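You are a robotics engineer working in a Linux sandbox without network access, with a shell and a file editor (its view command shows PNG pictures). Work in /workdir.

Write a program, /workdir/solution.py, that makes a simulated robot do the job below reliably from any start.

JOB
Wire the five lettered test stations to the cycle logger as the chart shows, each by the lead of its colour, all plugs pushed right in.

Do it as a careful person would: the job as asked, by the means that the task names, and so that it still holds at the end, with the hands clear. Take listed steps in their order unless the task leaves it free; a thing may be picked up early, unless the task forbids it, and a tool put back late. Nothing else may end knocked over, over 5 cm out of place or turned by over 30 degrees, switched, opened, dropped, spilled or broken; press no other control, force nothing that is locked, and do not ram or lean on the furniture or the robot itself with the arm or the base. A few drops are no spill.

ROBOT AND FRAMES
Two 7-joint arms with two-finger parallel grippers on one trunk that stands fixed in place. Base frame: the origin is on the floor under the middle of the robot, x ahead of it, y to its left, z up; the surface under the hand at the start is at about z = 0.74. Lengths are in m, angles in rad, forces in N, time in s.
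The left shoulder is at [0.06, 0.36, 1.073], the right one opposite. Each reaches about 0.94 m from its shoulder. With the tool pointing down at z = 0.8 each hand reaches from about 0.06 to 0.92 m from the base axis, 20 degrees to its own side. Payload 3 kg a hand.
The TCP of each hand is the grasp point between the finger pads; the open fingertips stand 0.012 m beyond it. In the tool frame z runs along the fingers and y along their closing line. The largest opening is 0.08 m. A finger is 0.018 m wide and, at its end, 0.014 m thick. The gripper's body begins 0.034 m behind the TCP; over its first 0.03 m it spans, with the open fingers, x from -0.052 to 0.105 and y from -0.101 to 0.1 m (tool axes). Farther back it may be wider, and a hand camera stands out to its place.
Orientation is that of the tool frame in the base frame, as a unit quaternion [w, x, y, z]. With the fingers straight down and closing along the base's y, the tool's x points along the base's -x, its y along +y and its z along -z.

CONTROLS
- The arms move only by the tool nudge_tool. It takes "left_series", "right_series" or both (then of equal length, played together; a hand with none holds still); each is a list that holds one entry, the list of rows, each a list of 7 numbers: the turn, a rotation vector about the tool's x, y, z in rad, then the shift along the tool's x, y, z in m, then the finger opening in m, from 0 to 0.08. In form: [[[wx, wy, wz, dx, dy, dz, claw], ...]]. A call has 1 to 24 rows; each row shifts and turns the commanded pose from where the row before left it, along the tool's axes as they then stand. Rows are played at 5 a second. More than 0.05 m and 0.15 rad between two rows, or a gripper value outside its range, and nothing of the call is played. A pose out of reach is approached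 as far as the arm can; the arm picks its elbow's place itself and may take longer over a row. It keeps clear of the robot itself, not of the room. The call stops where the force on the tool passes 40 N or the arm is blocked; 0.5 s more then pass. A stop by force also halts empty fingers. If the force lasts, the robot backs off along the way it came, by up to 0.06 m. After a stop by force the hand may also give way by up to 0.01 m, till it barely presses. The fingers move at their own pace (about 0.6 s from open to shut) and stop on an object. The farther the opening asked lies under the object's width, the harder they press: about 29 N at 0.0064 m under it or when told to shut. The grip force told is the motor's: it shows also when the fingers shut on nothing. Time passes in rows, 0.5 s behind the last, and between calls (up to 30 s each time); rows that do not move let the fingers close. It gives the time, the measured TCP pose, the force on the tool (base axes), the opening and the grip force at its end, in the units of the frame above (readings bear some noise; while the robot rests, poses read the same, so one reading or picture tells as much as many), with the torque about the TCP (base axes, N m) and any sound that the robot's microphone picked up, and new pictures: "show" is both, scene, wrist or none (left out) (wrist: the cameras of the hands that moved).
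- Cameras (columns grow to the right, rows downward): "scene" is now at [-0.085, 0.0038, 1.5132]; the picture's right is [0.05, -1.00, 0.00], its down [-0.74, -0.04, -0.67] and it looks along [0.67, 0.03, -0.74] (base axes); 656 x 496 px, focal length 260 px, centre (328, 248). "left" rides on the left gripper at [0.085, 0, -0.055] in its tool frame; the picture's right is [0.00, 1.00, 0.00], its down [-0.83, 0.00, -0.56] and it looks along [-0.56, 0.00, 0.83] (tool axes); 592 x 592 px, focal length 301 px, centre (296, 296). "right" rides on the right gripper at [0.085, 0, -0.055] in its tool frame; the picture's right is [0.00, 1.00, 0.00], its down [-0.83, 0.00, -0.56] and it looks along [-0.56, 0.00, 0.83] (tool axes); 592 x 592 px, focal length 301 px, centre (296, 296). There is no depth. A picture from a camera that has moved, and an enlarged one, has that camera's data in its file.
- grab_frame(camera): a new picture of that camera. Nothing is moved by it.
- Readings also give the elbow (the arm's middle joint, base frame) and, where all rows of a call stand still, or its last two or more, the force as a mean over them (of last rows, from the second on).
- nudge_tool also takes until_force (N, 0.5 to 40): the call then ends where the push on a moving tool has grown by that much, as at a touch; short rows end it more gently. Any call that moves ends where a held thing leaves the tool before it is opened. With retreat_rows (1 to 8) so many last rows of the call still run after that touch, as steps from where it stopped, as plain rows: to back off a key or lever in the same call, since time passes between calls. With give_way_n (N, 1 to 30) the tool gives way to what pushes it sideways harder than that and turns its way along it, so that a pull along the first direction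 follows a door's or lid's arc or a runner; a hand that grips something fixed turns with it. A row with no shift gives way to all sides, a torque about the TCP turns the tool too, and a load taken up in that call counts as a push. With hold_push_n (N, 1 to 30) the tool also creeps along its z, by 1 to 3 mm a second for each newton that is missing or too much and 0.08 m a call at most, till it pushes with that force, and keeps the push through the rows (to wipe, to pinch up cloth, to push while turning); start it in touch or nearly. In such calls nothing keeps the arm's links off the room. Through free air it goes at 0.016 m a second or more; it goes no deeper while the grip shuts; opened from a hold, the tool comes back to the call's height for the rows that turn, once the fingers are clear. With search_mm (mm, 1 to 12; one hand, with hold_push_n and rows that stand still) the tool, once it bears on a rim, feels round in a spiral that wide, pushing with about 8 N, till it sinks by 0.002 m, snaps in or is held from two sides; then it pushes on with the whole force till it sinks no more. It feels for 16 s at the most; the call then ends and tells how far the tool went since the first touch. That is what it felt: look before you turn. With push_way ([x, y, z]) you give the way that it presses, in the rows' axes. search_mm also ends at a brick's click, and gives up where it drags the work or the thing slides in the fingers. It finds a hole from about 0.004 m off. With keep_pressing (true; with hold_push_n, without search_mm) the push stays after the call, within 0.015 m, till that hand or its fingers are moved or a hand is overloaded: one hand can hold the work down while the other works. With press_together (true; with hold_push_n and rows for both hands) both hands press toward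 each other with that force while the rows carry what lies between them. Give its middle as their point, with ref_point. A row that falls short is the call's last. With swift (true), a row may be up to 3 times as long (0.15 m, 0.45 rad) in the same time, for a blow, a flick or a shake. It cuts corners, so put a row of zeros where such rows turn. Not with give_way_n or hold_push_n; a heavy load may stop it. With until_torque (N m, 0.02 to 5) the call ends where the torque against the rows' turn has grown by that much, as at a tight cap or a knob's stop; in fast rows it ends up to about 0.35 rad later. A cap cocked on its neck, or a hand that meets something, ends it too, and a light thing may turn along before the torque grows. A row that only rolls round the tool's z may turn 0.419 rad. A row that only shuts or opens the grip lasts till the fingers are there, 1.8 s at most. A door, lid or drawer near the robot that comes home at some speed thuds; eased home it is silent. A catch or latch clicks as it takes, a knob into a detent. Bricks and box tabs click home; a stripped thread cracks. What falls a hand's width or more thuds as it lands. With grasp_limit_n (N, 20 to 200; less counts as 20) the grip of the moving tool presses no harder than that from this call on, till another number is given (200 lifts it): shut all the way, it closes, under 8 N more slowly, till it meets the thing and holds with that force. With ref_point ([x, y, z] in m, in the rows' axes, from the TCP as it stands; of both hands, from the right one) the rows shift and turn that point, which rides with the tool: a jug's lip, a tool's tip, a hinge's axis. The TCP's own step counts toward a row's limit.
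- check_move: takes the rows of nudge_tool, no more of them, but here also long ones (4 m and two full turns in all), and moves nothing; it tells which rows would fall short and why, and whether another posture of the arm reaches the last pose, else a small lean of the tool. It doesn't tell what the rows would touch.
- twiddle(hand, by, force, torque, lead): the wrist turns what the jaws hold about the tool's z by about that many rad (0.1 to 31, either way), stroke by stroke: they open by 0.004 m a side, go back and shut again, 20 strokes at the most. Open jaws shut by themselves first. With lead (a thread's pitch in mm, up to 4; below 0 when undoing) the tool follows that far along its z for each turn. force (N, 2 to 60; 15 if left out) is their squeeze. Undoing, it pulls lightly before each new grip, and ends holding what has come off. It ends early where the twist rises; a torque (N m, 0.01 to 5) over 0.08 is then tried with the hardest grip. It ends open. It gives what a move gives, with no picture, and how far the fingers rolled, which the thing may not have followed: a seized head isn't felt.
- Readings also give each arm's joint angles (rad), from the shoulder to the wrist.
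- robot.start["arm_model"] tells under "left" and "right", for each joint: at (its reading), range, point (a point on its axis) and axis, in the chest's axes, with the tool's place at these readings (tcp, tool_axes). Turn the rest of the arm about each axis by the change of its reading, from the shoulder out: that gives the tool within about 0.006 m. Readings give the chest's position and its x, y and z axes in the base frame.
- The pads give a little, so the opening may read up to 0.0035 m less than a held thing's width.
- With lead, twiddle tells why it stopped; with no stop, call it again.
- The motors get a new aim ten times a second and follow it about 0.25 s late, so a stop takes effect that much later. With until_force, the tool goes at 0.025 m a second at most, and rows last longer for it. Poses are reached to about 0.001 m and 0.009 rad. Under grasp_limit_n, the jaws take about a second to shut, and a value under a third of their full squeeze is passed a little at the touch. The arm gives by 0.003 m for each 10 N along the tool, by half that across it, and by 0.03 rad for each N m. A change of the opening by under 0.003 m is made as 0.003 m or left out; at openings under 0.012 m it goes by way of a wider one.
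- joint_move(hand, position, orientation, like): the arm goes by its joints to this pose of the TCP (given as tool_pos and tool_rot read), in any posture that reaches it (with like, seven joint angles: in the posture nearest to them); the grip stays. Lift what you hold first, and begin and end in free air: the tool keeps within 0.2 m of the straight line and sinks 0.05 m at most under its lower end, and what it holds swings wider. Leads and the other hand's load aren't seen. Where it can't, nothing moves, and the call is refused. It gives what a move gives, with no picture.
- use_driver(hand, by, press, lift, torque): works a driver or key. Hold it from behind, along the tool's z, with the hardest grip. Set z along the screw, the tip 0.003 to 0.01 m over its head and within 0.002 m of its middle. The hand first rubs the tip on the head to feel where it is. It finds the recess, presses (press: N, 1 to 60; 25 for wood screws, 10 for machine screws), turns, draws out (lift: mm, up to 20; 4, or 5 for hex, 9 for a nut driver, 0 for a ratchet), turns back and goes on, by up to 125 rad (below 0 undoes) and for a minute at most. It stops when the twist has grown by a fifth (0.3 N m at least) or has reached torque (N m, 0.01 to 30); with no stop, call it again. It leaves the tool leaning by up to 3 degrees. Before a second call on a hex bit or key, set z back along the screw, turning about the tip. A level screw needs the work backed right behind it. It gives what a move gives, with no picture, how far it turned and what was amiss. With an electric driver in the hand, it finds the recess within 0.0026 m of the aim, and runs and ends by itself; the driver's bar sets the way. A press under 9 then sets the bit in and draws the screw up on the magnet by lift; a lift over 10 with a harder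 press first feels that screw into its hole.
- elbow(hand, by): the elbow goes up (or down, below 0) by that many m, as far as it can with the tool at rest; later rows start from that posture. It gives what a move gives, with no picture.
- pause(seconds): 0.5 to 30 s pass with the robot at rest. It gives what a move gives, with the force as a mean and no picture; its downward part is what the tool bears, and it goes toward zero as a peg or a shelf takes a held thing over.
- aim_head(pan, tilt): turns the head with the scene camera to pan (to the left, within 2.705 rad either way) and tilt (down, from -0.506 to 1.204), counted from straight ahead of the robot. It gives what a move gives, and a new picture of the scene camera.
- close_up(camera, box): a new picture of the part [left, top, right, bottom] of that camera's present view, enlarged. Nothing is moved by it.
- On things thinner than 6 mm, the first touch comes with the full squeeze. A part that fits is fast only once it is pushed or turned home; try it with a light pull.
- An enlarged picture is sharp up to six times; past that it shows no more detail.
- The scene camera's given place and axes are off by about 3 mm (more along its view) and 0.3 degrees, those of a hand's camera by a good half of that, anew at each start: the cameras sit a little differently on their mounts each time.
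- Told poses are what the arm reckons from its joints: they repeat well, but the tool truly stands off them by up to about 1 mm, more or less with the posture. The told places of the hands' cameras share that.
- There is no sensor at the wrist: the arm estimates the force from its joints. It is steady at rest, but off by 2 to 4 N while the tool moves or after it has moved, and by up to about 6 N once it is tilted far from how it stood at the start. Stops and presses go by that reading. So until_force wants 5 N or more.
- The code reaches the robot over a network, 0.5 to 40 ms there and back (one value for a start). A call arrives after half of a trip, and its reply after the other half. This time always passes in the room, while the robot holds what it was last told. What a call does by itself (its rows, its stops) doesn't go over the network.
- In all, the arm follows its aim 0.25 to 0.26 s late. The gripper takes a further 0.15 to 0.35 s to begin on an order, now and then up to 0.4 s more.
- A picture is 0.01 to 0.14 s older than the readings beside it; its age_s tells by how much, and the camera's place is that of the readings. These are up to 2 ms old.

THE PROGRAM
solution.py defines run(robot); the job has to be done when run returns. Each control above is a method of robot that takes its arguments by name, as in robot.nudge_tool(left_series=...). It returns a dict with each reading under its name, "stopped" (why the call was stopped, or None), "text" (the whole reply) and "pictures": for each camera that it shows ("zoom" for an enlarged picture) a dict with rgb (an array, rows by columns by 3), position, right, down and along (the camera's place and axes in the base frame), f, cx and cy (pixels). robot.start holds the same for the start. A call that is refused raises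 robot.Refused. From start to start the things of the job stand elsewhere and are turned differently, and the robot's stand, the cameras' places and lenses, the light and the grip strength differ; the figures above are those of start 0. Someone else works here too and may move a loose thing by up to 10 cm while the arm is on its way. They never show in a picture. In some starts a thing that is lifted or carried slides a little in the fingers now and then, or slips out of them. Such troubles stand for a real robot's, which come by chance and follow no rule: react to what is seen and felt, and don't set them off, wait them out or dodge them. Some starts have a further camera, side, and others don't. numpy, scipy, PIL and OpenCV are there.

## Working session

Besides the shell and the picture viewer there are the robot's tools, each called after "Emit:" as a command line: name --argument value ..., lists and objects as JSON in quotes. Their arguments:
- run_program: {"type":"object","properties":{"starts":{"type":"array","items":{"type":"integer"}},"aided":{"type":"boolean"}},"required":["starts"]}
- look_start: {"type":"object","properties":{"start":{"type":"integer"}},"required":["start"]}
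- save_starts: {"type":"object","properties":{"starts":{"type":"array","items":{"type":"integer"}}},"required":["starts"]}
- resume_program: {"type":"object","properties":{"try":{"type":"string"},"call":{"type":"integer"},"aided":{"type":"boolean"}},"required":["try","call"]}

Start 0 reads:
clock: 0.0
left_tool_pos: [0.527, 0.3437, 1.035]
left_tool_rot: [0.0, -0.001, 1.0, 0.0]
left_wrist_force: [0.0, 0.0, 0.0]
left_wrist_torque: [0.0, 0.0, 0.0]
left_finger_gap: 0.0801
left_finger_force: 0.0
left_joint angles: [0.017, -0.197, 0.016, 2.391, 0.003, 0.948, 0.033]
left_elbow: [0.0789, 0.358, 1.399]
right_tool_pos: [0.6674, -0.194, 1.0568]
right_tool_rot: [0.0, 0.0, 1.0, 0.0]
right_wrist_force: [0.0, 0.0, 0.0]
right_wrist_torque: [0.0, 0.0, 0.0]
right_finger_gap: 0.0801
right_finger_force: 0.0
right_joint angles: [0.197, 0.258, 0.077, 1.766, -0.023, 1.117, 0.281]
right_elbow: [0.2159, -0.3219, 1.3571]
chest position: [0.0, 0.0003, 1.0729]
chest axes: [[1.0, 0.0, 0.0], [0.0, 1.0, 0.0], [0.0, 0.0, 1.0]]
head pan, tilt: [0.049, 0.833]
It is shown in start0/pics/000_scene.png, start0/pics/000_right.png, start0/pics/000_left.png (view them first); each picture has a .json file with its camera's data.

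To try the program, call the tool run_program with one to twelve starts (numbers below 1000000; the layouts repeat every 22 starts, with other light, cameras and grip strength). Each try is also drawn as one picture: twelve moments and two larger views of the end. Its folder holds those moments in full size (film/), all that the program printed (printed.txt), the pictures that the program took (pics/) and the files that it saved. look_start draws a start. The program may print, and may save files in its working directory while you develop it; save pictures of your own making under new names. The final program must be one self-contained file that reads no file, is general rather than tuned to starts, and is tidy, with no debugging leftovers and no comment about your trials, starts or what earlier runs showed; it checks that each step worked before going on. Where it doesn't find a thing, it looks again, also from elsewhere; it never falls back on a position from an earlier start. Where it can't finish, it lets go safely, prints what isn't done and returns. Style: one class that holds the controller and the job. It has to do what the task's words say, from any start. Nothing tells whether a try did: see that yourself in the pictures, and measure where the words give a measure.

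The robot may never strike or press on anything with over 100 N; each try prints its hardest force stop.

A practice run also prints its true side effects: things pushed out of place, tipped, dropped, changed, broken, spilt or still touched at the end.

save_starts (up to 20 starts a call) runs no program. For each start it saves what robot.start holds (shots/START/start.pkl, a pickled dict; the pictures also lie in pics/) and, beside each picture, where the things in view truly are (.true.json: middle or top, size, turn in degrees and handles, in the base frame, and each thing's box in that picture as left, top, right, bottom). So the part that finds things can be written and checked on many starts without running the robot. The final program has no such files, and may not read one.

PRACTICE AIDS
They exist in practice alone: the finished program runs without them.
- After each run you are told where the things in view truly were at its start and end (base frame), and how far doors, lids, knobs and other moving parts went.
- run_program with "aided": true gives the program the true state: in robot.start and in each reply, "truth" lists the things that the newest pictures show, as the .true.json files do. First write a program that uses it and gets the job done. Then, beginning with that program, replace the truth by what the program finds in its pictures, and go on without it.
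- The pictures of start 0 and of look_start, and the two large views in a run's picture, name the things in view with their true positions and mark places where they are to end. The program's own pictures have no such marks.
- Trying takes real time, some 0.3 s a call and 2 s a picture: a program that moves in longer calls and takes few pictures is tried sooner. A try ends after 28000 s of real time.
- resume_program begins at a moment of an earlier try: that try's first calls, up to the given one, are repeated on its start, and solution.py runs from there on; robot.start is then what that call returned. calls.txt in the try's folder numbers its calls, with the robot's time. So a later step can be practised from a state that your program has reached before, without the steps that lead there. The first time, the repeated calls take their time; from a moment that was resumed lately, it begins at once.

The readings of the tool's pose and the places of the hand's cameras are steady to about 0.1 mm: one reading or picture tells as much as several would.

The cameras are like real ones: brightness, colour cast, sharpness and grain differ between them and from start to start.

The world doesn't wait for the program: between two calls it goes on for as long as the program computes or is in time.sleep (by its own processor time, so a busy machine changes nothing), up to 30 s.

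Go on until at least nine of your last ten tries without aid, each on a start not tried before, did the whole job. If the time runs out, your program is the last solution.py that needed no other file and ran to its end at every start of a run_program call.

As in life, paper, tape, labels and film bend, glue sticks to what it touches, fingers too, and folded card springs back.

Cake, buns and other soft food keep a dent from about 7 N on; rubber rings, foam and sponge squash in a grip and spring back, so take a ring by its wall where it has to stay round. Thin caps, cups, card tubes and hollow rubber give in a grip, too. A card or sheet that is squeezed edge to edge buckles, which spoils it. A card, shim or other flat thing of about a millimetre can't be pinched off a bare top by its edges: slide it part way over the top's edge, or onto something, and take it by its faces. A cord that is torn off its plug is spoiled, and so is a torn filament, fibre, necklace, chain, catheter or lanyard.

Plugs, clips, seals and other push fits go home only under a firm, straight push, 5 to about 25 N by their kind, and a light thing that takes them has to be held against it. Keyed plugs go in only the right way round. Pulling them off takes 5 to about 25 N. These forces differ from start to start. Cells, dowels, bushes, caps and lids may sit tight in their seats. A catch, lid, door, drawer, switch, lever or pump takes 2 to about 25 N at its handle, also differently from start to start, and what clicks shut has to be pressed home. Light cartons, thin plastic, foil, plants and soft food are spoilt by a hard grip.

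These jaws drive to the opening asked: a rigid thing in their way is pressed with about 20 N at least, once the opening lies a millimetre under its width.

```bash
cd /workdir; ls -laR . | head -50; for f in start0/pics/*.json; do echo $f; cat $f; echo; done; nproc; free -g; python3 -V; pip list 2>/dev/null
```

```text
.:
total 16
drwxr-xr-x  4 agent agent 4096 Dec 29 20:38 .
drwxr-xr-x 22 root  root  4096 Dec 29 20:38 ..
drwxr-xr-x  2 agent agent 4096 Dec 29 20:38 pics
drwxr-xr-x  3 agent agent 4096 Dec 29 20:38 start0

./pics:
total 8
drwxr-xr-x 2 agent agent 4096 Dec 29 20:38 .
drwxr-xr-x 4 agent agent 4096 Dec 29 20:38 ..

./start0:
total 12
drwxr-xr-x 3 agent agent 4096 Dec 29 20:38 .
drwxr-xr-x 4 agent agent 4096 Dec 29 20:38 ..
drwxr-xr-x 2 agent agent 4096 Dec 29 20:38 pics

./start0/pics:
total 1344
drwxr-xr-x 2 agent agent   4096 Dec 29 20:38 .
drwxr-xr-x 3 agent agent   4096 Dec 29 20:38 ..
-rw-r--r-- 1 agent agent    195 Jan  1  1970 000_left.json
-rw-r--r-- 1 agent agent 442570 Jan  1  1970 000_left.png
-rw-r--r-- 1 agent agent    195 Jan  1  1970 000_right.json
-rw-r--r-- 1 agent agent 411070 Jan  1  1970 000_right.png
-rw-r--r-- 1 agent agent    197 Jan  1  1970 000_scene.json
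-rw-r--r-- 1 agent agent 492146 Jan  1  1970 000_scene.png
start0/pics/000_left.json
{"position": [0.4414, 0.3448, 1.0892], "right": [-0.0012, 1.0, 0.0005], "down": [0.8267, 0.0007, 0.5627], "along": [0.5627, 0.0011, -0.8267], "f": 301.2, "cx": 296.0, "cy": 296.0, "age_s": 0.035}
start0/pics/000_right.json
{"position": [0.582, -0.1943, 1.1122], "right": [-0.0009, 1.0, 0.0008], "down": [0.8268, 0.0004, 0.5624], "along": [0.5624, 0.0012, -0.8268], "f": 301.2, "cx": 296.0, "cy": 296.0, "age_s": 0.046}
start0/pics/000_scene.json
{"position": [-0.085, 0.0038, 1.5132], "right": [0.0489, -0.9988, 0.0], "down": [-0.7393, -0.0362, -0.6725], "along": [0.6717, 0.0329, -0.7401], "f": 260.5, "cx": 328.0, "cy": 248.0, "age_s": 0.05}
2
               total        used        free      shared  buff/cache   available
Mem:               3           0           3           0           0           3
Swap:              0           0           0
Python 3.13.15
```

View /workdir/start0/pics/000_scene.png

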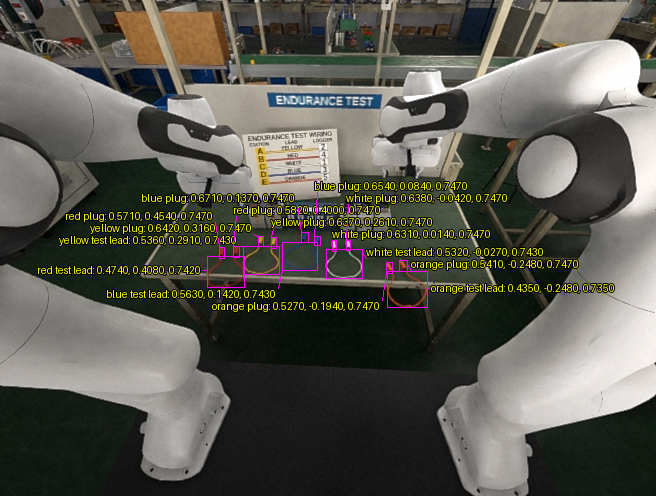

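View /workdir/start0/pics/000_right.png

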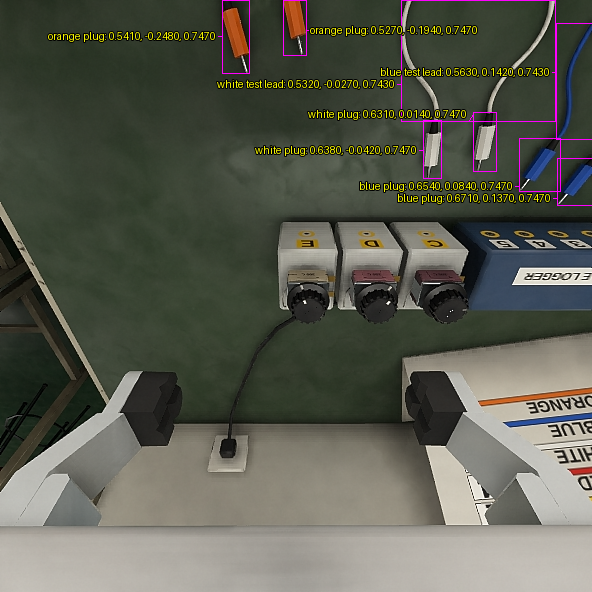

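View /workdir/start0/pics/000_left.png

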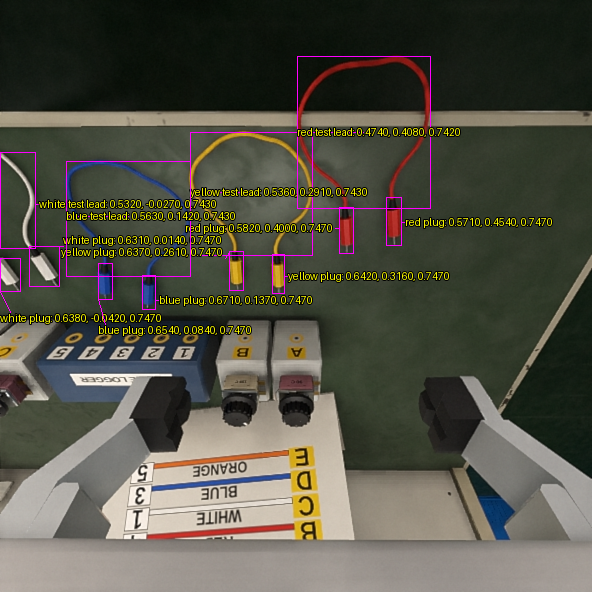

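Emit:
save_starts --starts '[0,1,2,3,4,5,6,7,8,9,10,11]'

```text
shots/0: start.pkl, pics/000_scene.true.json, pics/000_right.true.json, pics/000_left.true.json
shots/1: start.pkl, pics/000_scene.true.json, pics/000_right.true.json, pics/000_left.true.json, pics/000_side.true.json
shots/2: start.pkl, pics/000_scene.true.json, pics/000_right.true.json, pics/000_left.true.json, pics/000_side.true.json
shots/3: start.pkl, pics/000_scene.true.json, pics/000_right.true.json, pics/000_left.true.json, pics/000_side.true.json
shots/4: start.pkl, pics/000_scene.true.json, pics/000_right.true.json, pics/000_left.true.json
shots/5: start.pkl, pics/000_scene.true.json, pics/000_right.true.json, pics/000_left.true.json, pics/000_side.true.json
shots/6: start.pkl, pics/000_scene.true.json, pics/000_right.true.json, pics/000_left.true.json, pics/000_side.true.json
shots/7: start.pkl, pics/000_scene.true.json, pics/000_right.true.json, pics/000_left.true.json
shots/8: start.pkl, pics/000_scene.true.json, pics/000_right.true.json, pics/000_left.true.json
shots/9: start.pkl, pics/000_scene.true.json, pics/000_right.true.json, pics/000_left.true.json, pics/000_side.true.json
shots/10: start.pkl, pics/000_scene.true.json, pics/000_right.true.json, pics/000_left.true.json
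shots/11: start.pkl, pics/000_scene.true.json, pics/000_right.true.json, pics/000_left.true.json
```

Emit:
look_start --start 1

```text
clock: 0.0
left_tool_pos: [0.5545, 0.1328, 1.0584]
left_tool_rot: [0.0, 0.0, 1.0, 0.0]
left_wrist_force: [0.0, 0.0, 0.0]
left_wrist_torque: [0.0, 0.0, 0.0]
left_finger_gap: 0.08
left_finger_force: 0.0
left_joint angles: [0.353, 0.003, 0.079, 2.1, 0.0, 1.038, 0.431]
left_elbow: [0.136, 0.3251, 1.389]
right_tool_pos: [0.5513, -0.2486, 1.0855]
right_tool_rot: [0.0, 0.0, 1.0, 0.0]
right_wrist_force: [0.0, 0.0, 0.0]
right_wrist_torque: [0.0, 0.0, 0.0]
right_finger_gap: 0.08
right_finger_force: 0.2
right_joint angles: [0.127, -0.141, 0.091, 2.194, 0.014, 1.089, 0.211]
right_elbow: [0.0951, -0.348, 1.3969]
chest position: [-0.0001, 0.0001, 1.0733]
chest axes: [[1.0, 0.0, 0.0], [0.0, 1.0, 0.0], [0.0, 0.0, 1.0]]
head pan, tilt: [-0.028, 0.806]
pictures: runs/002_start1/pics/000_scene.png, runs/002_start1/pics/000_right.png, runs/002_start1/pics/000_left.png, runs/002_start1/pics/000_side.png
```

```bash
cd /workdir; ls shots/0/pics; cat shots/0/pics/000_scene.true.json; echo; python3 -c "
import pickle
d=pickle.load(open('shots/0/start.pkl','rb'))
for k,v in d.items():
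    if k=='pictures':
        for c,p in v.items(): print(c,{a:(b if a!='rgb' else b.shape) for a,b in p.items()})
    else: print(k,v)
"; python3 -c "
import numpy,scipy,PIL,cv2;print(numpy.__version__,scipy.__version__,PIL.__version__,cv2.__version__)"; fc-list | head; find / -name "*.ttf" 2>/dev/null | head -30
```

```text
000_left.json
000_left.png
000_left.true.json
000_right.json
000_right.png
000_right.true.json
000_scene.json
000_scene.png
000_scene.true.json
{"time_s": 0.0, "things": [{"name": "yellow test lead", "centre": [0.536, 0.291, 0.743], "corners": [[0.552, 0.353, 0.742], [0.486, 0.322, 0.742], [0.521, 0.224, 0.742], [0.61, 0.262, 0.747]], "top_z": 0.747, "box": [243, 246, 279, 274]}, {"name": "yellow plug", "centre": [0.642, 0.316, 0.747], "size": [0.014, 0.014, 0.058], "yaw": -89.0, "tilt": 90, "foot_top_z": [0.74, 0.754], "box": [258, 236, 263, 246]}, {"name": "yellow plug", "centre": [0.637, 0.261, 0.747], "size": [0.014, 0.014, 0.058], "yaw": -92.0, "tilt": 90, "foot_top_z": [0.74, 0.754], "box": [271, 237, 276, 248]}, {"name": "red test lead", "centre": [0.474, 0.408, 0.742], "corners": [[0.544, 0.449, 0.747], [0.424, 0.45, 0.739], [0.448, 0.348, 0.741], [0.555, 0.396, 0.747]], "top_z": 0.747, "box": [207, 256, 244, 287]}, {"name": "red plug", "centre": [0.571, 0.454, 0.747], "size": [0.014, 0.014, 0.058], "yaw": -78.0, "tilt": 90, "foot_top_z": [0.74, 0.754], "box": [219, 247, 224, 258]}, {"name": "red plug", "centre": [0.582, 0.4, 0.747], "size": [0.014, 0.014, 0.058], "yaw": -82.0, "tilt": 90, "foot_top_z": [0.74, 0.754], "box": [233, 246, 239, 257]}, {"name": "white test lead", "centre": [0.532, -0.027, 0.743], "corners": [[0.604, 0.01, 0.747], [0.485, 0.012, 0.742], [0.503, -0.085, 0.742], [0.611, -0.045, 0.747]], "top_z": 0.747, "box": [326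, 249, 362, 278]}, {"name": "white plug", "centre": [0.631, 0.014, 0.747], "size": [0.014, 0.014, 0.058], "yaw": -83.0, "tilt": 90, "foot_top_z": [0.74, 0.754], "box": [332, 240, 336, 251]}, {"name": "white plug", "centre": [0.638, -0.042, 0.747], "size": [0.014, 0.014, 0.058], "yaw": -83.0, "tilt": 90, "foot_top_z": [0.74, 0.754], "box": [346, 240, 350, 250]}, {"name": "blue test lead", "centre": [0.563, 0.142, 0.743], "corners": [[0.549, 0.207, 0.742], [0.513, 0.096, 0.742], [0.628, 0.092, 0.747], [0.645, 0.145, 0.747]], "top_z": 0.747, "box": [282, 242, 317, 270]}, {"name": "blue plug", "centre": [0.671, 0.137, 0.747], "size": [0.014, 0.014, 0.058], "yaw": -108.0, "tilt": 90, "foot_top_z": [0.74, 0.754], "box": [301, 232, 308, 242]}, {"name": "blue plug", "centre": [0.654, 0.084, 0.747], "size": [0.014, 0.014, 0.058], "yaw": -108.0, "tilt": 90, "foot_top_z": [0.74, 0.754], "box": [314, 236, 320, 245]}, {"name": "orange test lead", "centre": [0.435, -0.248, 0.735], "corners": [[0.43, -0.182, 0.737], [0.38, -0.234, 0.721], [0.441, -0.317, 0.738], [0.515, -0.255, 0.747]], "top_z": 0.747, "box": [387, 271, 427, 307]}, {"name": "orange plug", "centre": [0.527, -0.194, 0.747], "size": [0.014, 0.014, 0.058], "yaw": -75.0, "tilt": 90, "foot_top_z": [0.74, 0.754], "box": [386, 262, 392, 273]}, {"name": "orange plug", "centre": [0.541, -0.248, 0.747], "size": [0.014, 0.014, 0.058], "yaw": -75.0, "tilt": 90, "foot_top_z": [0.74, 0.755], "box": [399, 260, 407, 271]}]}
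stopped None
text clock: 0.0
left_tool_pos: [0.527, 0.3437, 1.035]
left_tool_rot: [0.0, -0.001, 1.0, 0.0]
left_wrist_force: [0.0, 0.0, 0.0]
left_wrist_torque: [0.0, 0.0, 0.0]
left_finger_gap: 0.0801
left_finger_force: 0.0
left_joint angles: [0.017, -0.197, 0.016, 2.391, 0.003, 0.948, 0.033]
left_elbow: [0.0789, 0.358, 1.399]
right_tool_pos: [0.6674, -0.194, 1.0568]
right_tool_rot: [0.0, 0.0, 1.0, 0.0]
right_wrist_force: [0.0, 0.0, 0.0]
right_wrist_torque: [0.0, 0.0, 0.0]
right_finger_gap: 0.0801
right_finger_force: 0.0
right_joint angles: [0.197, 0.258, 0.077, 1.766, -0.023, 1.117, 0.281]
right_elbow: [0.2159, -0.3219, 1.3571]
chest position: [0.0, 0.0003, 1.0729]
chest axes: [[1.0, 0.0, 0.0], [0.0, 1.0, 0.0], [0.0, 0.0, 1.0]]
head pan, tilt: [0.049, 0.833]
clock 0.0
left_tool_pos [0.527, 0.3437, 1.035]
left_tool_rot [0.0, -0.001, 1.0, 0.0]
left_wrist_force [0.0, 0.0, 0.0]
left_wrist_torque [0.0, 0.0, 0.0]
left_finger_gap 0.0801
left_finger_force 0.0
left_joint angles [0.017, -0.197, 0.016, 2.391, 0.003, 0.948, 0.033]
left_elbow [0.0789, 0.358, 1.399]
right_tool_pos [0.6674, -0.194, 1.0568]
right_tool_rot [0.0, 0.0, 1.0, 0.0]
right_wrist_force [0.0, 0.0, 0.0]
right_wrist_torque [0.0, 0.0, 0.0]
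right_finger_gap 0.0801
right_finger_force 0.0
right_joint angles [0.197, 0.258, 0.077, 1.766, -0.023, 1.117, 0.281]
right_elbow [0.2159, -0.3219, 1.3571]
chest position [0.0, 0.0003, 1.0729]
chest axes [[1.0, 0.0, 0.0], [0.0, 1.0, 0.0], [0.0, 0.0, 1.0]]
head pan, tilt [0.049, 0.833]
scene {'position': array([-0.085 ,  0.0038,  1.5132]), 'right': array([ 0.0489, -0.9988,  0.    ]), 'down': array([-0.7393, -0.0362, -0.6725]), 'along': array([ 0.6717,  0.0329, -0.7401]), 'f': 260.5, 'cx': 328.0, 'cy': 248.0, 'age_s': 0.05, 'rgb': (496, 656, 3)}
right {'position': array([ 0.582 , -0.1943,  1.1122]), 'right': array([-9.e-04,  1.e+00,  8.e-04]), 'down': array([8.268e-01, 4.000e-04, 5.624e-01]), 'along': array([ 0.5624,  0.0012, -0.8268]), 'f': 301.2, 'cx': 296.0, 'cy': 296.0, 'age_s': 0.046, 'rgb': (592, 592, 3)}
left {'position': array([0.4414, 0.3448, 1.0892]), 'right': array([-1.2e-03,  1.0e+00,  5.0e-04]), 'down': array([8.267e-01, 7.000e-04, 5.627e-01]), 'along': array([ 0.5627,  0.0011, -0.8267]), 'f': 301.2, 'cx': 296.0, 'cy': 296.0, 'age_s': 0.035, 'rgb': (592, 592, 3)}
arm_model {'left': {'at': [0.0178, -0.19652, 0.01623, 2.39058, 0.00401, 0.94684, 0.03246], 'range': [[-2.86234, 2.86234], [-1.72788, 1.72788], [-2.86234, 2.86234], [0.10472, 3.03687], [-2.86234, 2.86234], [-0.57596, 3.12414], [-3.64774, 2.07694]], 'point': [[0.06, 0.36, 0.0], [0.06, 0.36, 0.0], [-0.0017, 0.3611, 0.3099], [0.0792, 0.3583, 0.326], [0.4389, 0.3466, 0.1689], [0.4389, 0.3466, 0.1689], [0.5269, 0.3438, 0.0619]], 'axis': [[0.0, 0.0, -1.0], [0.0179, 0.9998, 0.0], [0.1953, -0.0035, -0.9807], [0.0339, 0.9994, 0.0032], [-0.8115, 0.0256, 0.5837], [0.0315, 0.9995, -0.0001], [-0.0006, 0.0002, 1.0]], 'slides': [False, False, False, False, False, False, False], 'tcp': [0.527, 0.3438, -0.0381], 'tool_axes':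 [[-1.0, -0.0009, -0.0006], [-0.0009, 1.0, -0.0002], [0.0006, -0.0002, -1.0]]}, 'right': {'at': [0.1967, 0.25848, 0.07714, 1.76592, -0.02217, 1.11771, 0.28082], 'range': [[-2.86234, 2.86234], [-1.72788, 1.72788], [-2.86234, 2.86234], [0.10472, 3.03687], [-2.86234, 2.86234], [-0.57596, 3.12414], [-3.64774, 2.07694]], 'point': [[0.06, -0.36, 0.0], [0.06, -0.36, 0.0], [0.1392, -0.3442, 0.3055], [0.2159, -0.3224, 0.2845], [0.5829, -0.2184, 0.1907], [0.5829, -0.2184, 0.1907], [0.6675, -0.194, 0.0837]], 'axis': [[0.0, 0.0, 1.0], [-0.1955, 0.9807, 0.0], [0.2506, 0.05, 0.9668], [-0.268, 0.9632, 0.0197], [0.864, 0.2494, -0.4374], [-0.2774, 0.9608, -0.0002], [0.0004, -0.0001, -1.0]], 'slides': [False, False, False, False, False, False, False], 'tcp': [0.6675, -0.194, -0.0163], 'tool_axes': [[-1.0, -0.0003, -0.0004], [-0.0003, 1.0, -0.0001], [0.0004, -0.0001, -1.0]]}}
2.3.5 1.16.1 12.3.0 4.12.0
```

View /workdir/runs/002_start1/pics/000_side.png

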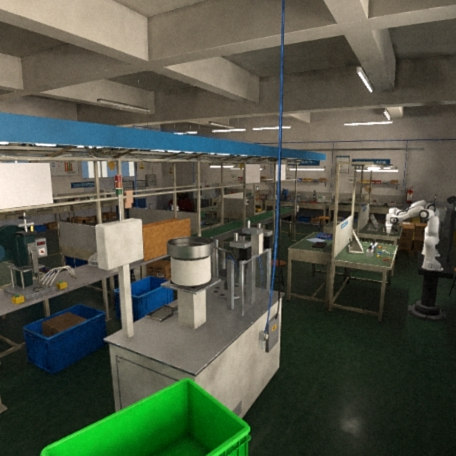

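View /workdir/shots/1/pics/000_scene.png

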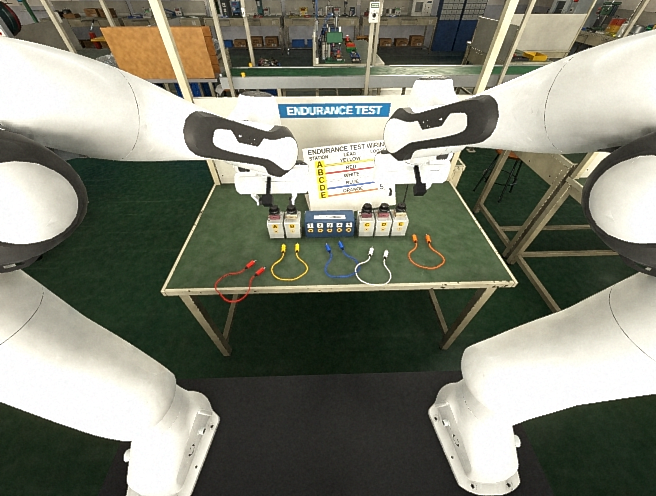

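```bash
cd /workdir; mkdir -p dev; cat > dev/mont.py <<'E'
import sys
from PIL import Image, ImageDraw
def mont(files,out,cols,crop=None,scale=1,labels=None):
    ims=[]
    for i,f in enumerate(files):
        im=Image.open(f).convert('RGB') if isinstance(f,str) else Image.fromarray(f)
        if crop: im=im.crop(crop)
        if scale!=1: im=im.resize((int(im.width*scale),int(im.height*scale)),Image.LANCZOS)
        if labels: ImageDraw.Draw(im).text((3,3),str(labels[i]),fill=(255,0,255))
        ims.append(im)
    w=max(i.width for i in ims);h=max(i.height for i in ims)
    M=Image.new('RGB',(w*cols,h*((len(ims)+cols-1)//cols)))
    for i,im in enumerate(ims): M.paste(im,(i%cols*w,i//cols*h))
    M.save(out)
E
cd dev; python3 -c "
from mont import *
mont([f'../shots/{i}/pics/000_scene.png' for i in range(12)],'m1.png',3,crop=(150,90,510,330),scale=1.6,labels=range(12))
"
```

```text
(no output)
```

View /workdir/dev/m1.png

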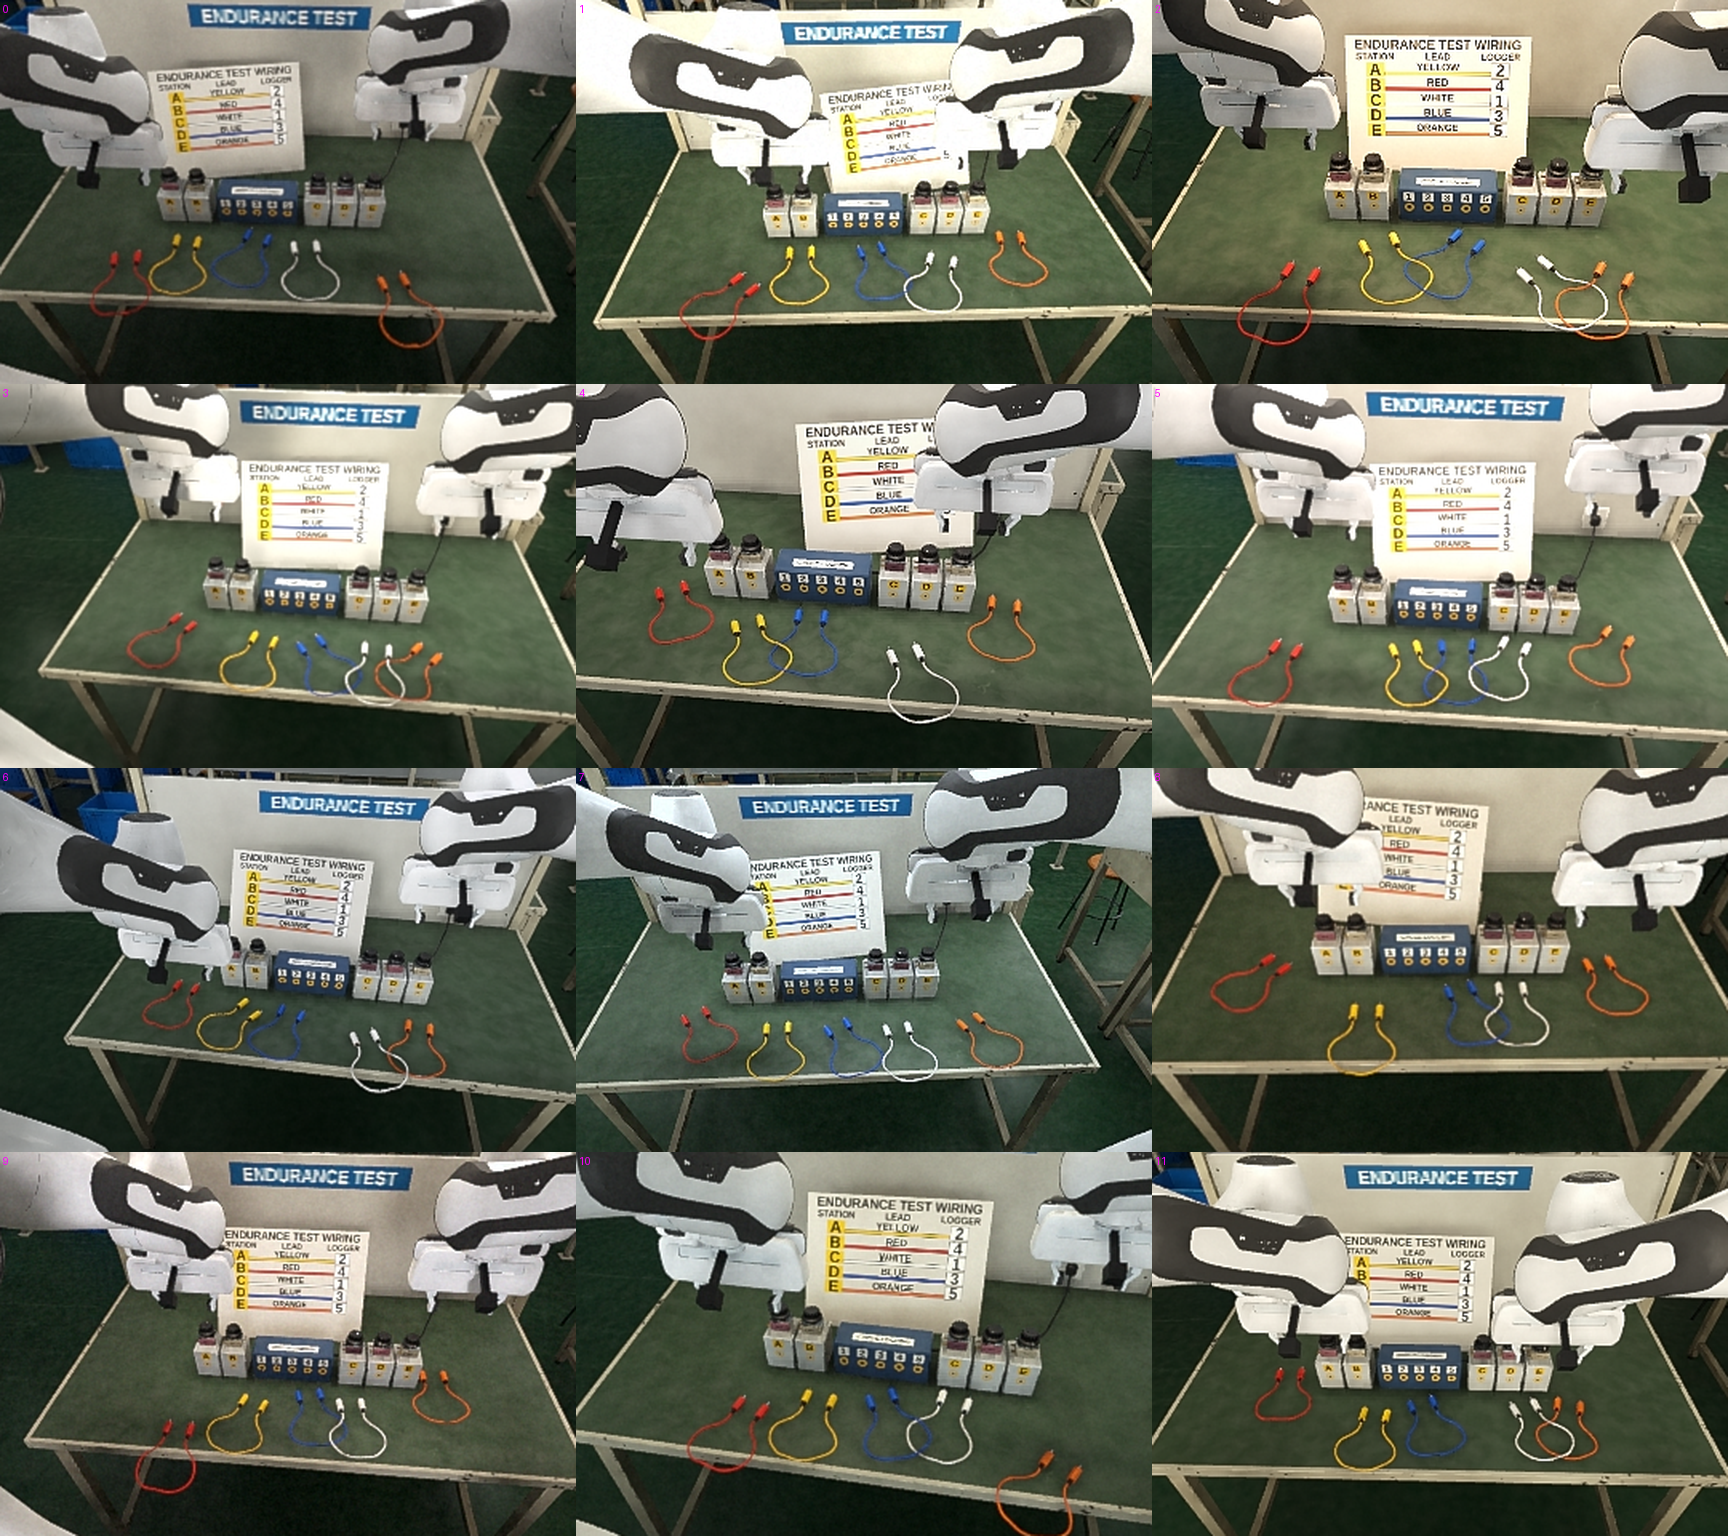

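```bash
cd /workdir; python3 - <<'E'
import json,glob
for s in range(12):
    names=set()
    for f in glob.glob(f'shots/{s}/pics/*.true.json'):
        for t in json.load(open(f))['things']: names.add(t['name'])
    T=json.load(open(f'shots/{s}/pics/000_scene.true.json'))['things']
    print(s,len(names),[(t['name'][0],t['centre'][0],t['centre'][1],t['centre'][2],int(t['yaw']+90)) for t in T if 'plug' in t['name']])
import pickle
for s in range(12):
    d=pickle.load(open(f'shots/{s}/start.pkl','rb'))
    print(s,d['left_tool_pos'],d['right_tool_pos'],d['chest position'],d['head pan, tilt'],{c:(p['f'],p['rgb'].shape[:2]) for c,p in d['pictures'].items()},d['pictures']['scene']['position'])
E
cat > solution.py <<'E'
import numpy as np
def run(robot):
    r=robot.close_up(camera='scene',box=[230,120,400,250])
    print(r['text'])
    print({k:v for k,v in r['pictures']['zoom'].items() if k!='rgb'}, r['pictures']['zoom']['rgb'].shape)
    r=robot.close_up(camera='scene',box=[270,195,340,240])
    print({k:v for k,v in r['pictures']['zoom'].items() if k!='rgb'}, r['pictures']['zoom']['rgb'].shape)
    r=robot.close_up(camera='left',box=[200,230,330,430])
    print({k:v for k,v in r['pictures']['zoom'].items() if k!='rgb'}, r['pictures']['zoom']['rgb'].shape)
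    # left hand nearer
    rows=[[0,0,0,-0.01,-0.01,0.015,0.08]]*10
    r=robot.nudge_tool(left_series=[rows],show='both')
    print(r['text'])
    r=robot.close_up(camera='left',box=[200,250,400,450])
    print({k:v for k,v in r['pictures']['zoom'].items() if k!='rgb'}, r['pictures']['zoom']['rgb'].shape)
    r=robot.nudge_tool(left_series=[[[0,0,0,0,0,0,0.0]]],show='wrist')
    print(r['text'])
    r=robot.check_move(left_series=[[[0,0,3.0,0,0,0,0.0]]])
    print(r)
E
```

```text
0 10 [('y', 0.642, 0.316, 0.747, 1), ('y', 0.637, 0.261, 0.747, -2), ('r', 0.571, 0.454, 0.747, 12), ('r', 0.582, 0.4, 0.747, 8), ('w', 0.631, 0.014, 0.747, 7), ('w', 0.638, -0.042, 0.747, 7), ('b', 0.671, 0.137, 0.747, -18), ('b', 0.654, 0.084, 0.747, -18), ('o', 0.527, -0.194, 0.747, 15), ('o', 0.541, -0.248, 0.747, 15)]
1 10 [('y', 0.656, 0.157, 0.747, 2), ('y', 0.657, 0.101, 0.747, 2), ('r', 0.573, 0.277, 0.747, -40), ('r', 0.537, 0.234, 0.747, -40), ('w', 0.626, -0.2, 0.747, -20), ('w', 0.61, -0.257, 0.747, -20), ('b', 0.651, -0.026, 0.747, 16), ('b', 0.666, -0.081, 0.747, 14), ('o', 0.699, -0.397, 0.747, -5), ('o', 0.694, -0.453, 0.747, -5)]
2 10 [('y', 0.68, 0.181, 0.747, 27), ('y', 0.706, 0.122, 0.748, 22), ('r', 0.611, 0.323, 0.747, -14), ('r', 0.598, 0.269, 0.747, -14), ('w', 0.617, -0.14, 0.747, 35), ('w', 0.653, -0.184, 0.747, 39), ('b', 0.722, -0.004, 0.747, -33), ('b', 0.693, -0.052, 0.747, -32), ('o', 0.64, -0.29, 0.747, -30), ('o', 0.612, -0.339, 0.747, -31)]
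3 10 [('y', 0.619, 0.174, 0.747, -13), ('y', 0.606, 0.119, 0.747, -13), ('r', 0.664, 0.395, 0.747, -27), ('r', 0.639, 0.345, 0.747, -27), ('w', 0.609, -0.11, 0.747, -5), ('w', 0.606, -0.168, 0.748, -5), ('b', 0.593, 0.048, 0.747, 32), ('b', 0.623, 0.0, 0.747, 32), ('o', 0.624, -0.239, 0.747, -37), ('o', 0.593, -0.282, 0.747, -37)]
4 10 [('y', 0.621, 0.338, 0.747, 23), ('y', 0.644, 0.288, 0.747, 23), ('r', 0.708, 0.536, 0.747, 29), ('r', 0.735, 0.487, 0.747, 29), ('w', 0.571, 0.003, 0.747, 21), ('w', 0.591, -0.05, 0.747, 21), ('b', 0.669, 0.211, 0.747, 1), ('b', 0.67, 0.155, 0.747, 1), ('o', 0.751, -0.211, 0.747, -10), ('o', 0.742, -0.266, 0.747, -10)]
5 10 [('y', 0.632, 0.158, 0.747, 24), ('y', 0.647, 0.105, 0.747, 17), ('r', 0.624, 0.436, 0.747, -12), ('r', 0.612, 0.381, 0.747, -12), ('w', 0.677, -0.095, 0.747, -22), ('w', 0.66, -0.145, 0.747, -22), ('b', 0.653, 0.049, 0.747, 9), ('b', 0.66, -0.022, 0.747, -4), ('o', 0.731, -0.341, 0.747, -33), ('o', 0.701, -0.388, 0.747, -33)]
6 10 [('y', 0.699, 0.244, 0.747, -29), ('y', 0.655, 0.202, 0.747, -35), ('r', 0.746, 0.45, 0.747, -10), ('r', 0.736, 0.395, 0.747, -10), ('w', 0.611, -0.066, 0.747, 20), ('w', 0.629, -0.119, 0.747, 21), ('b', 0.686, 0.135, 0.747, -12), ('b', 0.67, 0.08, 0.747, -17), ('o', 0.678, -0.206, 0.747, -8), ('o', 0.669, -0.262, 0.747, -9)]
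7 10 [('y', 0.616, 0.204, 0.747, 2), ('y', 0.618, 0.148, 0.747, 2), ('r', 0.657, 0.423, 0.747, 32), ('r', 0.687, 0.375, 0.747, 32), ('w', 0.595, -0.11, 0.747, 12), ('w', 0.604, -0.167, 0.747, 7), ('b', 0.599, 0.042, 0.747, 27), ('b', 0.626, -0.008, 0.747, 22), ('o', 0.605, -0.31, 0.747, 27), ('o', 0.63, -0.36, 0.747, 27)]
8 10 [('y', 0.598, 0.173, 0.747, -1), ('y', 0.597, 0.117, 0.747, -1), ('r', 0.77, 0.399, 0.747, -37), ('r', 0.736, 0.354, 0.747, -37), ('w', 0.664, -0.153, 0.748, 0), ('w', 0.664, -0.209, 0.747, 1), ('b', 0.653, -0.038, 0.747, 17), ('b', 0.669, -0.091, 0.747, 17), ('o', 0.742, -0.374, 0.747, 10), ('o', 0.751, -0.43, 0.747, 10)]
9 10 [('y', 0.633, 0.182, 0.747, -17), ('y', 0.616, 0.128, 0.747, -17), ('r', 0.526, 0.348, 0.747, -2), ('r', 0.524, 0.293, 0.747, -2), ('w', 0.638, -0.063, 0.747, 11), ('w', 0.645, -0.117, 0.747, 8), ('b', 0.658, 0.042, 0.747, 14), ('b', 0.671, -0.012, 0.747, 14), ('o', 0.766, -0.286, 0.747, 2), ('o', 0.768, -0.342, 0.747, 2)]
10 10 [('y', 0.634, 0.26, 0.747, -5), ('y', 0.629, 0.204, 0.747, -5), ('r', 0.59, 0.394, 0.747, -13), ('r', 0.577, 0.34, 0.747, -13), ('w', 0.681, -0.023, 0.747, -11), ('w', 0.665, -0.075, 0.747, -13), ('b', 0.641, 0.124, 0.747, 25), ('b', 0.67, 0.079, 0.747, 23), ('o', 0.55, -0.228, 0.747, -30), ('o', 0.522, -0.276, 0.747, -30)]
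11 10 [('y', 0.627, 0.196, 0.747, -6), ('y', 0.622, 0.14, 0.747, -6), ('r', 0.762, 0.439, 0.747, 6), ('r', 0.767, 0.383, 0.747, 6), ('w', 0.649, -0.17, 0.747, 19), ('w', 0.666, -0.223, 0.748, 17), ('b', 0.653, 0.082, 0.747, 20), ('b', 0.672, 0.029, 0.747, 20), ('o', 0.672, -0.278, 0.747, -14), ('o', 0.66, -0.331, 0.747, -13)]
0 [0.527, 0.3437, 1.035] [0.6674, -0.194, 1.0568] [0.0, 0.0003, 1.0729] [0.049, 0.833] {'scene': (260.5, (496, 656)), 'right': (301.2, (592, 592)), 'left': (301.2, (592, 592))} [-0.085   0.0038  1.5132]
1 [0.5545, 0.1328, 1.0584] [0.5513, -0.2486, 1.0855] [-0.0001, 0.0001, 1.0733] [-0.028, 0.806] {'scene': (258.4, (496, 656)), 'right': (301.2, (592, 592)), 'left': (301.2, (592, 592)), 'side': (329.2, (456, 456))} [-0.0837 -0.0022  1.5154]
2 [0.6342, 0.2846, 1.0316] [0.4746, -0.2603, 1.0866] [-0.0001, -0.0001, 1.073] [0.038, 0.792] {'scene': (334.6, (496, 656)), 'right': (301.2, (592, 592)), 'left': (301.2, (592, 592)), 'side': (259.2, (456, 456))} [-0.083   0.0032  1.5164]
3 [0.6177, 0.2763, 1.0966] [0.6166, -0.2514, 1.0923] [0.0001, -0.0, 1.0731] [0.106, 0.819] {'scene': (253.9, (496, 656)), 'right': (301.2, (592, 592)), 'left': (301.2, (592, 592)), 'side': (600.0, (456, 456))} [-0.0847  0.0085  1.5143]
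4 [0.4137, 0.3282, 1.1043] [0.5966, -0.1113, 1.0518] [-0.0001, -0.0002, 1.0731] [0.091, 0.819] {'scene': (311.4, (496, 656)), 'right': (301.2, (592, 592)), 'left': (301.2, (592, 592))} [-0.0845  0.0072  1.5144]
5 [0.6236, 0.2626, 1.0643] [0.6391, -0.2525, 1.1223] [-0.0002, 0.0, 1.0729] [0.075, 0.784] {'scene': (286.4, (496, 656)), 'right': (301.2, (592, 592)), 'left': (301.2, (592, 592)), 'side': (227.4, (456, 456))} [-0.0828  0.0062  1.5172]
6 [0.4866, 0.2958, 1.0238] [0.6582, -0.2033, 1.0811] [-0.0001, -0.0001, 1.0731] [0.148, 0.803] {'scene': (248.1, (496, 656)), 'right': (301.2, (592, 592)), 'left': (301.2, (592, 592)), 'side': (292.5, (456, 456))} [-0.0844  0.0118  1.5156]
7 [0.614, 0.248, 1.0245] [0.5389, -0.2189, 1.1218] [0.0001, 0.0, 1.0729] [-0.049, 0.812] {'scene': (245.5, (496, 656)), 'right': (301.2, (592, 592)), 'left': (301.2, (592, 592))} [-0.0841 -0.0039  1.5148]
8 [0.56, 0.1731, 1.0672] [0.5106, -0.2838, 1.0604] [0.0003, 0.0001, 1.0731] [-0.007, 0.86] {'scene': (291.1, (496, 656)), 'right': (301.2, (592, 592)), 'left': (301.2, (592, 592))} [-8.6300e-02 -6.0000e-04  1.5111e+00]
9 [0.6184, 0.2719, 1.0382] [0.5725, -0.2437, 1.0941] [-0.0, -0.0, 1.0731] [0.091, 0.82] {'scene': (258.6, (496, 656)), 'right': (301.2, (592, 592)), 'left': (301.2, (592, 592)), 'side': (280.7, (456, 456))} [-0.0847  0.0072  1.5142]
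10 [0.4991, 0.2953, 1.0807] [0.6541, -0.2191, 1.0732] [-0.0, -0.0, 1.0729] [0.169, 0.81] {'scene': (318.4, (496, 656)), 'right': (301.2, (592, 592)), 'left': (301.2, (592, 592))} [-0.085   0.0135  1.515 ]
11 [0.4904, 0.2217, 1.0631] [0.493, -0.1745, 1.0462] [0.0002, 0.0, 1.073] [0.023, 0.805] {'scene': (271.5, (496, 656)), 'right': (301.2, (592, 592)), 'left': (301.2, (592, 592))} [-0.0836  0.0018  1.5154]
```

Emit:
run_program --starts '[0]' --aided true

```text
start 0: the program ran to its end; ended at 4 s after 7 calls; force stops 0; side effects: none; picture: runs/003_start0/film.png
truly, at the start (base frame, m): yellow test lead middle [0.536, 0.291, 0.743]; yellow plug middle [0.642, 0.316, 0.747], turned -89.0 degrees; yellow plug middle [0.637, 0.261, 0.747], turned -92.0 degrees; red test lead middle [0.474, 0.408, 0.742]; red plug middle [0.571, 0.454, 0.747], turned -78.0 degrees; red plug middle [0.582, 0.4, 0.747], turned -82.0 degrees; white test lead middle [0.532, -0.027, 0.743]; white plug middle [0.631, 0.014, 0.747], turned -83.0 degrees; white plug middle [0.638, -0.042, 0.747], turned -83.0 degrees; blue test lead middle [0.563, 0.142, 0.743]; blue plug middle [0.671, 0.137, 0.747], turned -108.0 degrees; blue plug middle [0.654, 0.084, 0.747], turned -108.0 degrees; orange test lead middle [0.435, -0.248, 0.735]; orange plug middle [0.527, -0.194, 0.747], turned -75.0 degrees; orange plug middle [0.541, -0.248, 0.747], turned -75.0 degrees
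truly, at the end (base frame, m): yellow test lead middle [0.536, 0.291, 0.743]; yellow plug middle [0.642, 0.316, 0.747], turned -89.0 degrees; yellow plug middle [0.637, 0.261, 0.747], turned -92.0 degrees; red test lead middle [0.474, 0.408, 0.742]; red plug middle [0.571, 0.454, 0.747], turned -78.0 degrees; red plug middle [0.582, 0.4, 0.747], turned -82.0 degrees; white test lead middle [0.532, -0.027, 0.743]; white plug middle [0.631, 0.014, 0.747], turned -83.0 degrees; white plug middle [0.638, -0.042, 0.747], turned -83.0 degrees; blue test lead middle [0.563, 0.142, 0.743]; blue plug middle [0.671, 0.137, 0.747], turned -108.0 degrees; blue plug middle [0.654, 0.084, 0.747], turned -108.0 degrees; orange test lead middle [0.435, -0.248, 0.735]; orange plug middle [0.527, -0.194, 0.747], turned -75.0 degrees; orange plug middle [0.541, -0.248, 0.747], turned -75.0 degrees; wiring chart middle [1.02, 0.218, 0.873], turned -79.0 degrees
: 'yellow test lead', 'centre': [0.536, 0.291, 0.743], 'corners': [[0.552, 0.353, 0.742], [0.486, 0.322, 0.742], [0.521, 0.224, 0.742], [0.61, 0.262, 0.747]], 'top_z': 0.747}, {'name': 'yellow plug', 'centre': [0.642, 0.316, 0.747], 'size': [0.014, 0.014, 0.058], 'yaw': -89.0, 'tilt': 90, 'foot_top_z': [0.74, 0.754]}, {'name': 'yellow plug', 'centre': [0.637, 0.261, 0.747], 'size': [0.014, 0.014, 0.058], 'yaw': -92.0, 'tilt': 90, 'foot_top_z': [0.74, 0.754]}, {'name': 'red test lead', 'centre': [0.474, 0.408, 0.742], 'corners': [[0.544, 0.449, 0.747], [0.424, 0.45, 0.739], [0.448, 0.348, 0.741], [0.555, 0.396, 0.747]], 'top_z': 0.747}, {'name': 'red plug', 'centre': [0.571, 0.454, 0.747], 'size': [0.014, 0.014, 0.058], 'yaw': -78.0, 'tilt': 90, 'foot_top_z': [0.74, 0.754]}, {'name': 'red plug', 'centre': [0.582, 0.4, 0.747], 'size':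 [0.014, 0.014, 0.058], 'yaw': -82.0, 'tilt': 90, 'foot_top_z': [0.74, 0.754]}, {'name': 'white test lead', 'centre': [0.532, -0.027, 0.743], 'corners': [[0.604, 0.01, 0.747], [0.485, 0.012, 0.742], [0.503, -0.085, 0.742], [0.611, -0.045, 0.747]], 'top_z': 0.747}, {'name': 'white plug', 'centre': [0.631, 0.014, 0.747], 'size': [0.014, 0.014, 0.058], 'yaw': -83.0, 'tilt': 90, 'foot_top_z': [0.74, 0.754]}, {'name': 'white plug', 'centre': [0.638, -0.042, 0.747], 'size': [0.014, 0.014, 0.058], 'yaw': -83.0, 'tilt': 90, 'foot_top_z': [0.74, 0.754]}, {'name': 'blue test lead', 'centre': [0.563, 0.142, 0.743], 'corners': [[0.549, 0.207, 0.742], [0.513, 0.096, 0.742], [0.628, 0.092, 0.747], [0.645, 0.145, 0.747]], 'top_z': 0.747}, {'name': 'blue plug', 'centre': [0.671, 0.137, 0.747], 'size': [0.014, 0.014, 0.058], 'yaw': -108.0, 'tilt': 90, 'foot_top_z': [0.74, 0.754]}, {'name': 'blue plug', 'centre': [0.654, 0.084, 0.747], 'size': [0.014, 0.014, 0.058], 'yaw': -108.0, 'tilt': 90, 'foot_top_z': [0.74, 0.754]}, {'name': 'orange test lead', 'centre': [0.435, -0.248, 0.735], 'corners': [[0.43, -0.182, 0.737], [0.38, -0.234, 0.721], [0.441, -0.317, 0.738], [0.515, -0.255, 0.747]], 'top_z': 0.747}, {'name': 'orange plug', 'centre': [0.527, -0.194, 0.747], 'size': [0.014, 0.014, 0.058], 'yaw': -75.0, 'tilt': 90, 'foot_top_z': [0.74, 0.754]}, {'name': 'orange plug', 'centre': [0.541, -0.248, 0.747], 'size': [0.014, 0.014, 0.058], 'yaw': -75.0, 'tilt': 90, 'foot_top_z': [0.74, 0.755]}, {'name': 'wiring chart', 'centre': [1.02, 0.218, 0.873], 'size': [0.42, 0.193, 0.265], 'yaw': -79.0, 'tilt': 0, 'foot_top_z': [0.74, 1.005]}], 'pictures': {}}
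```

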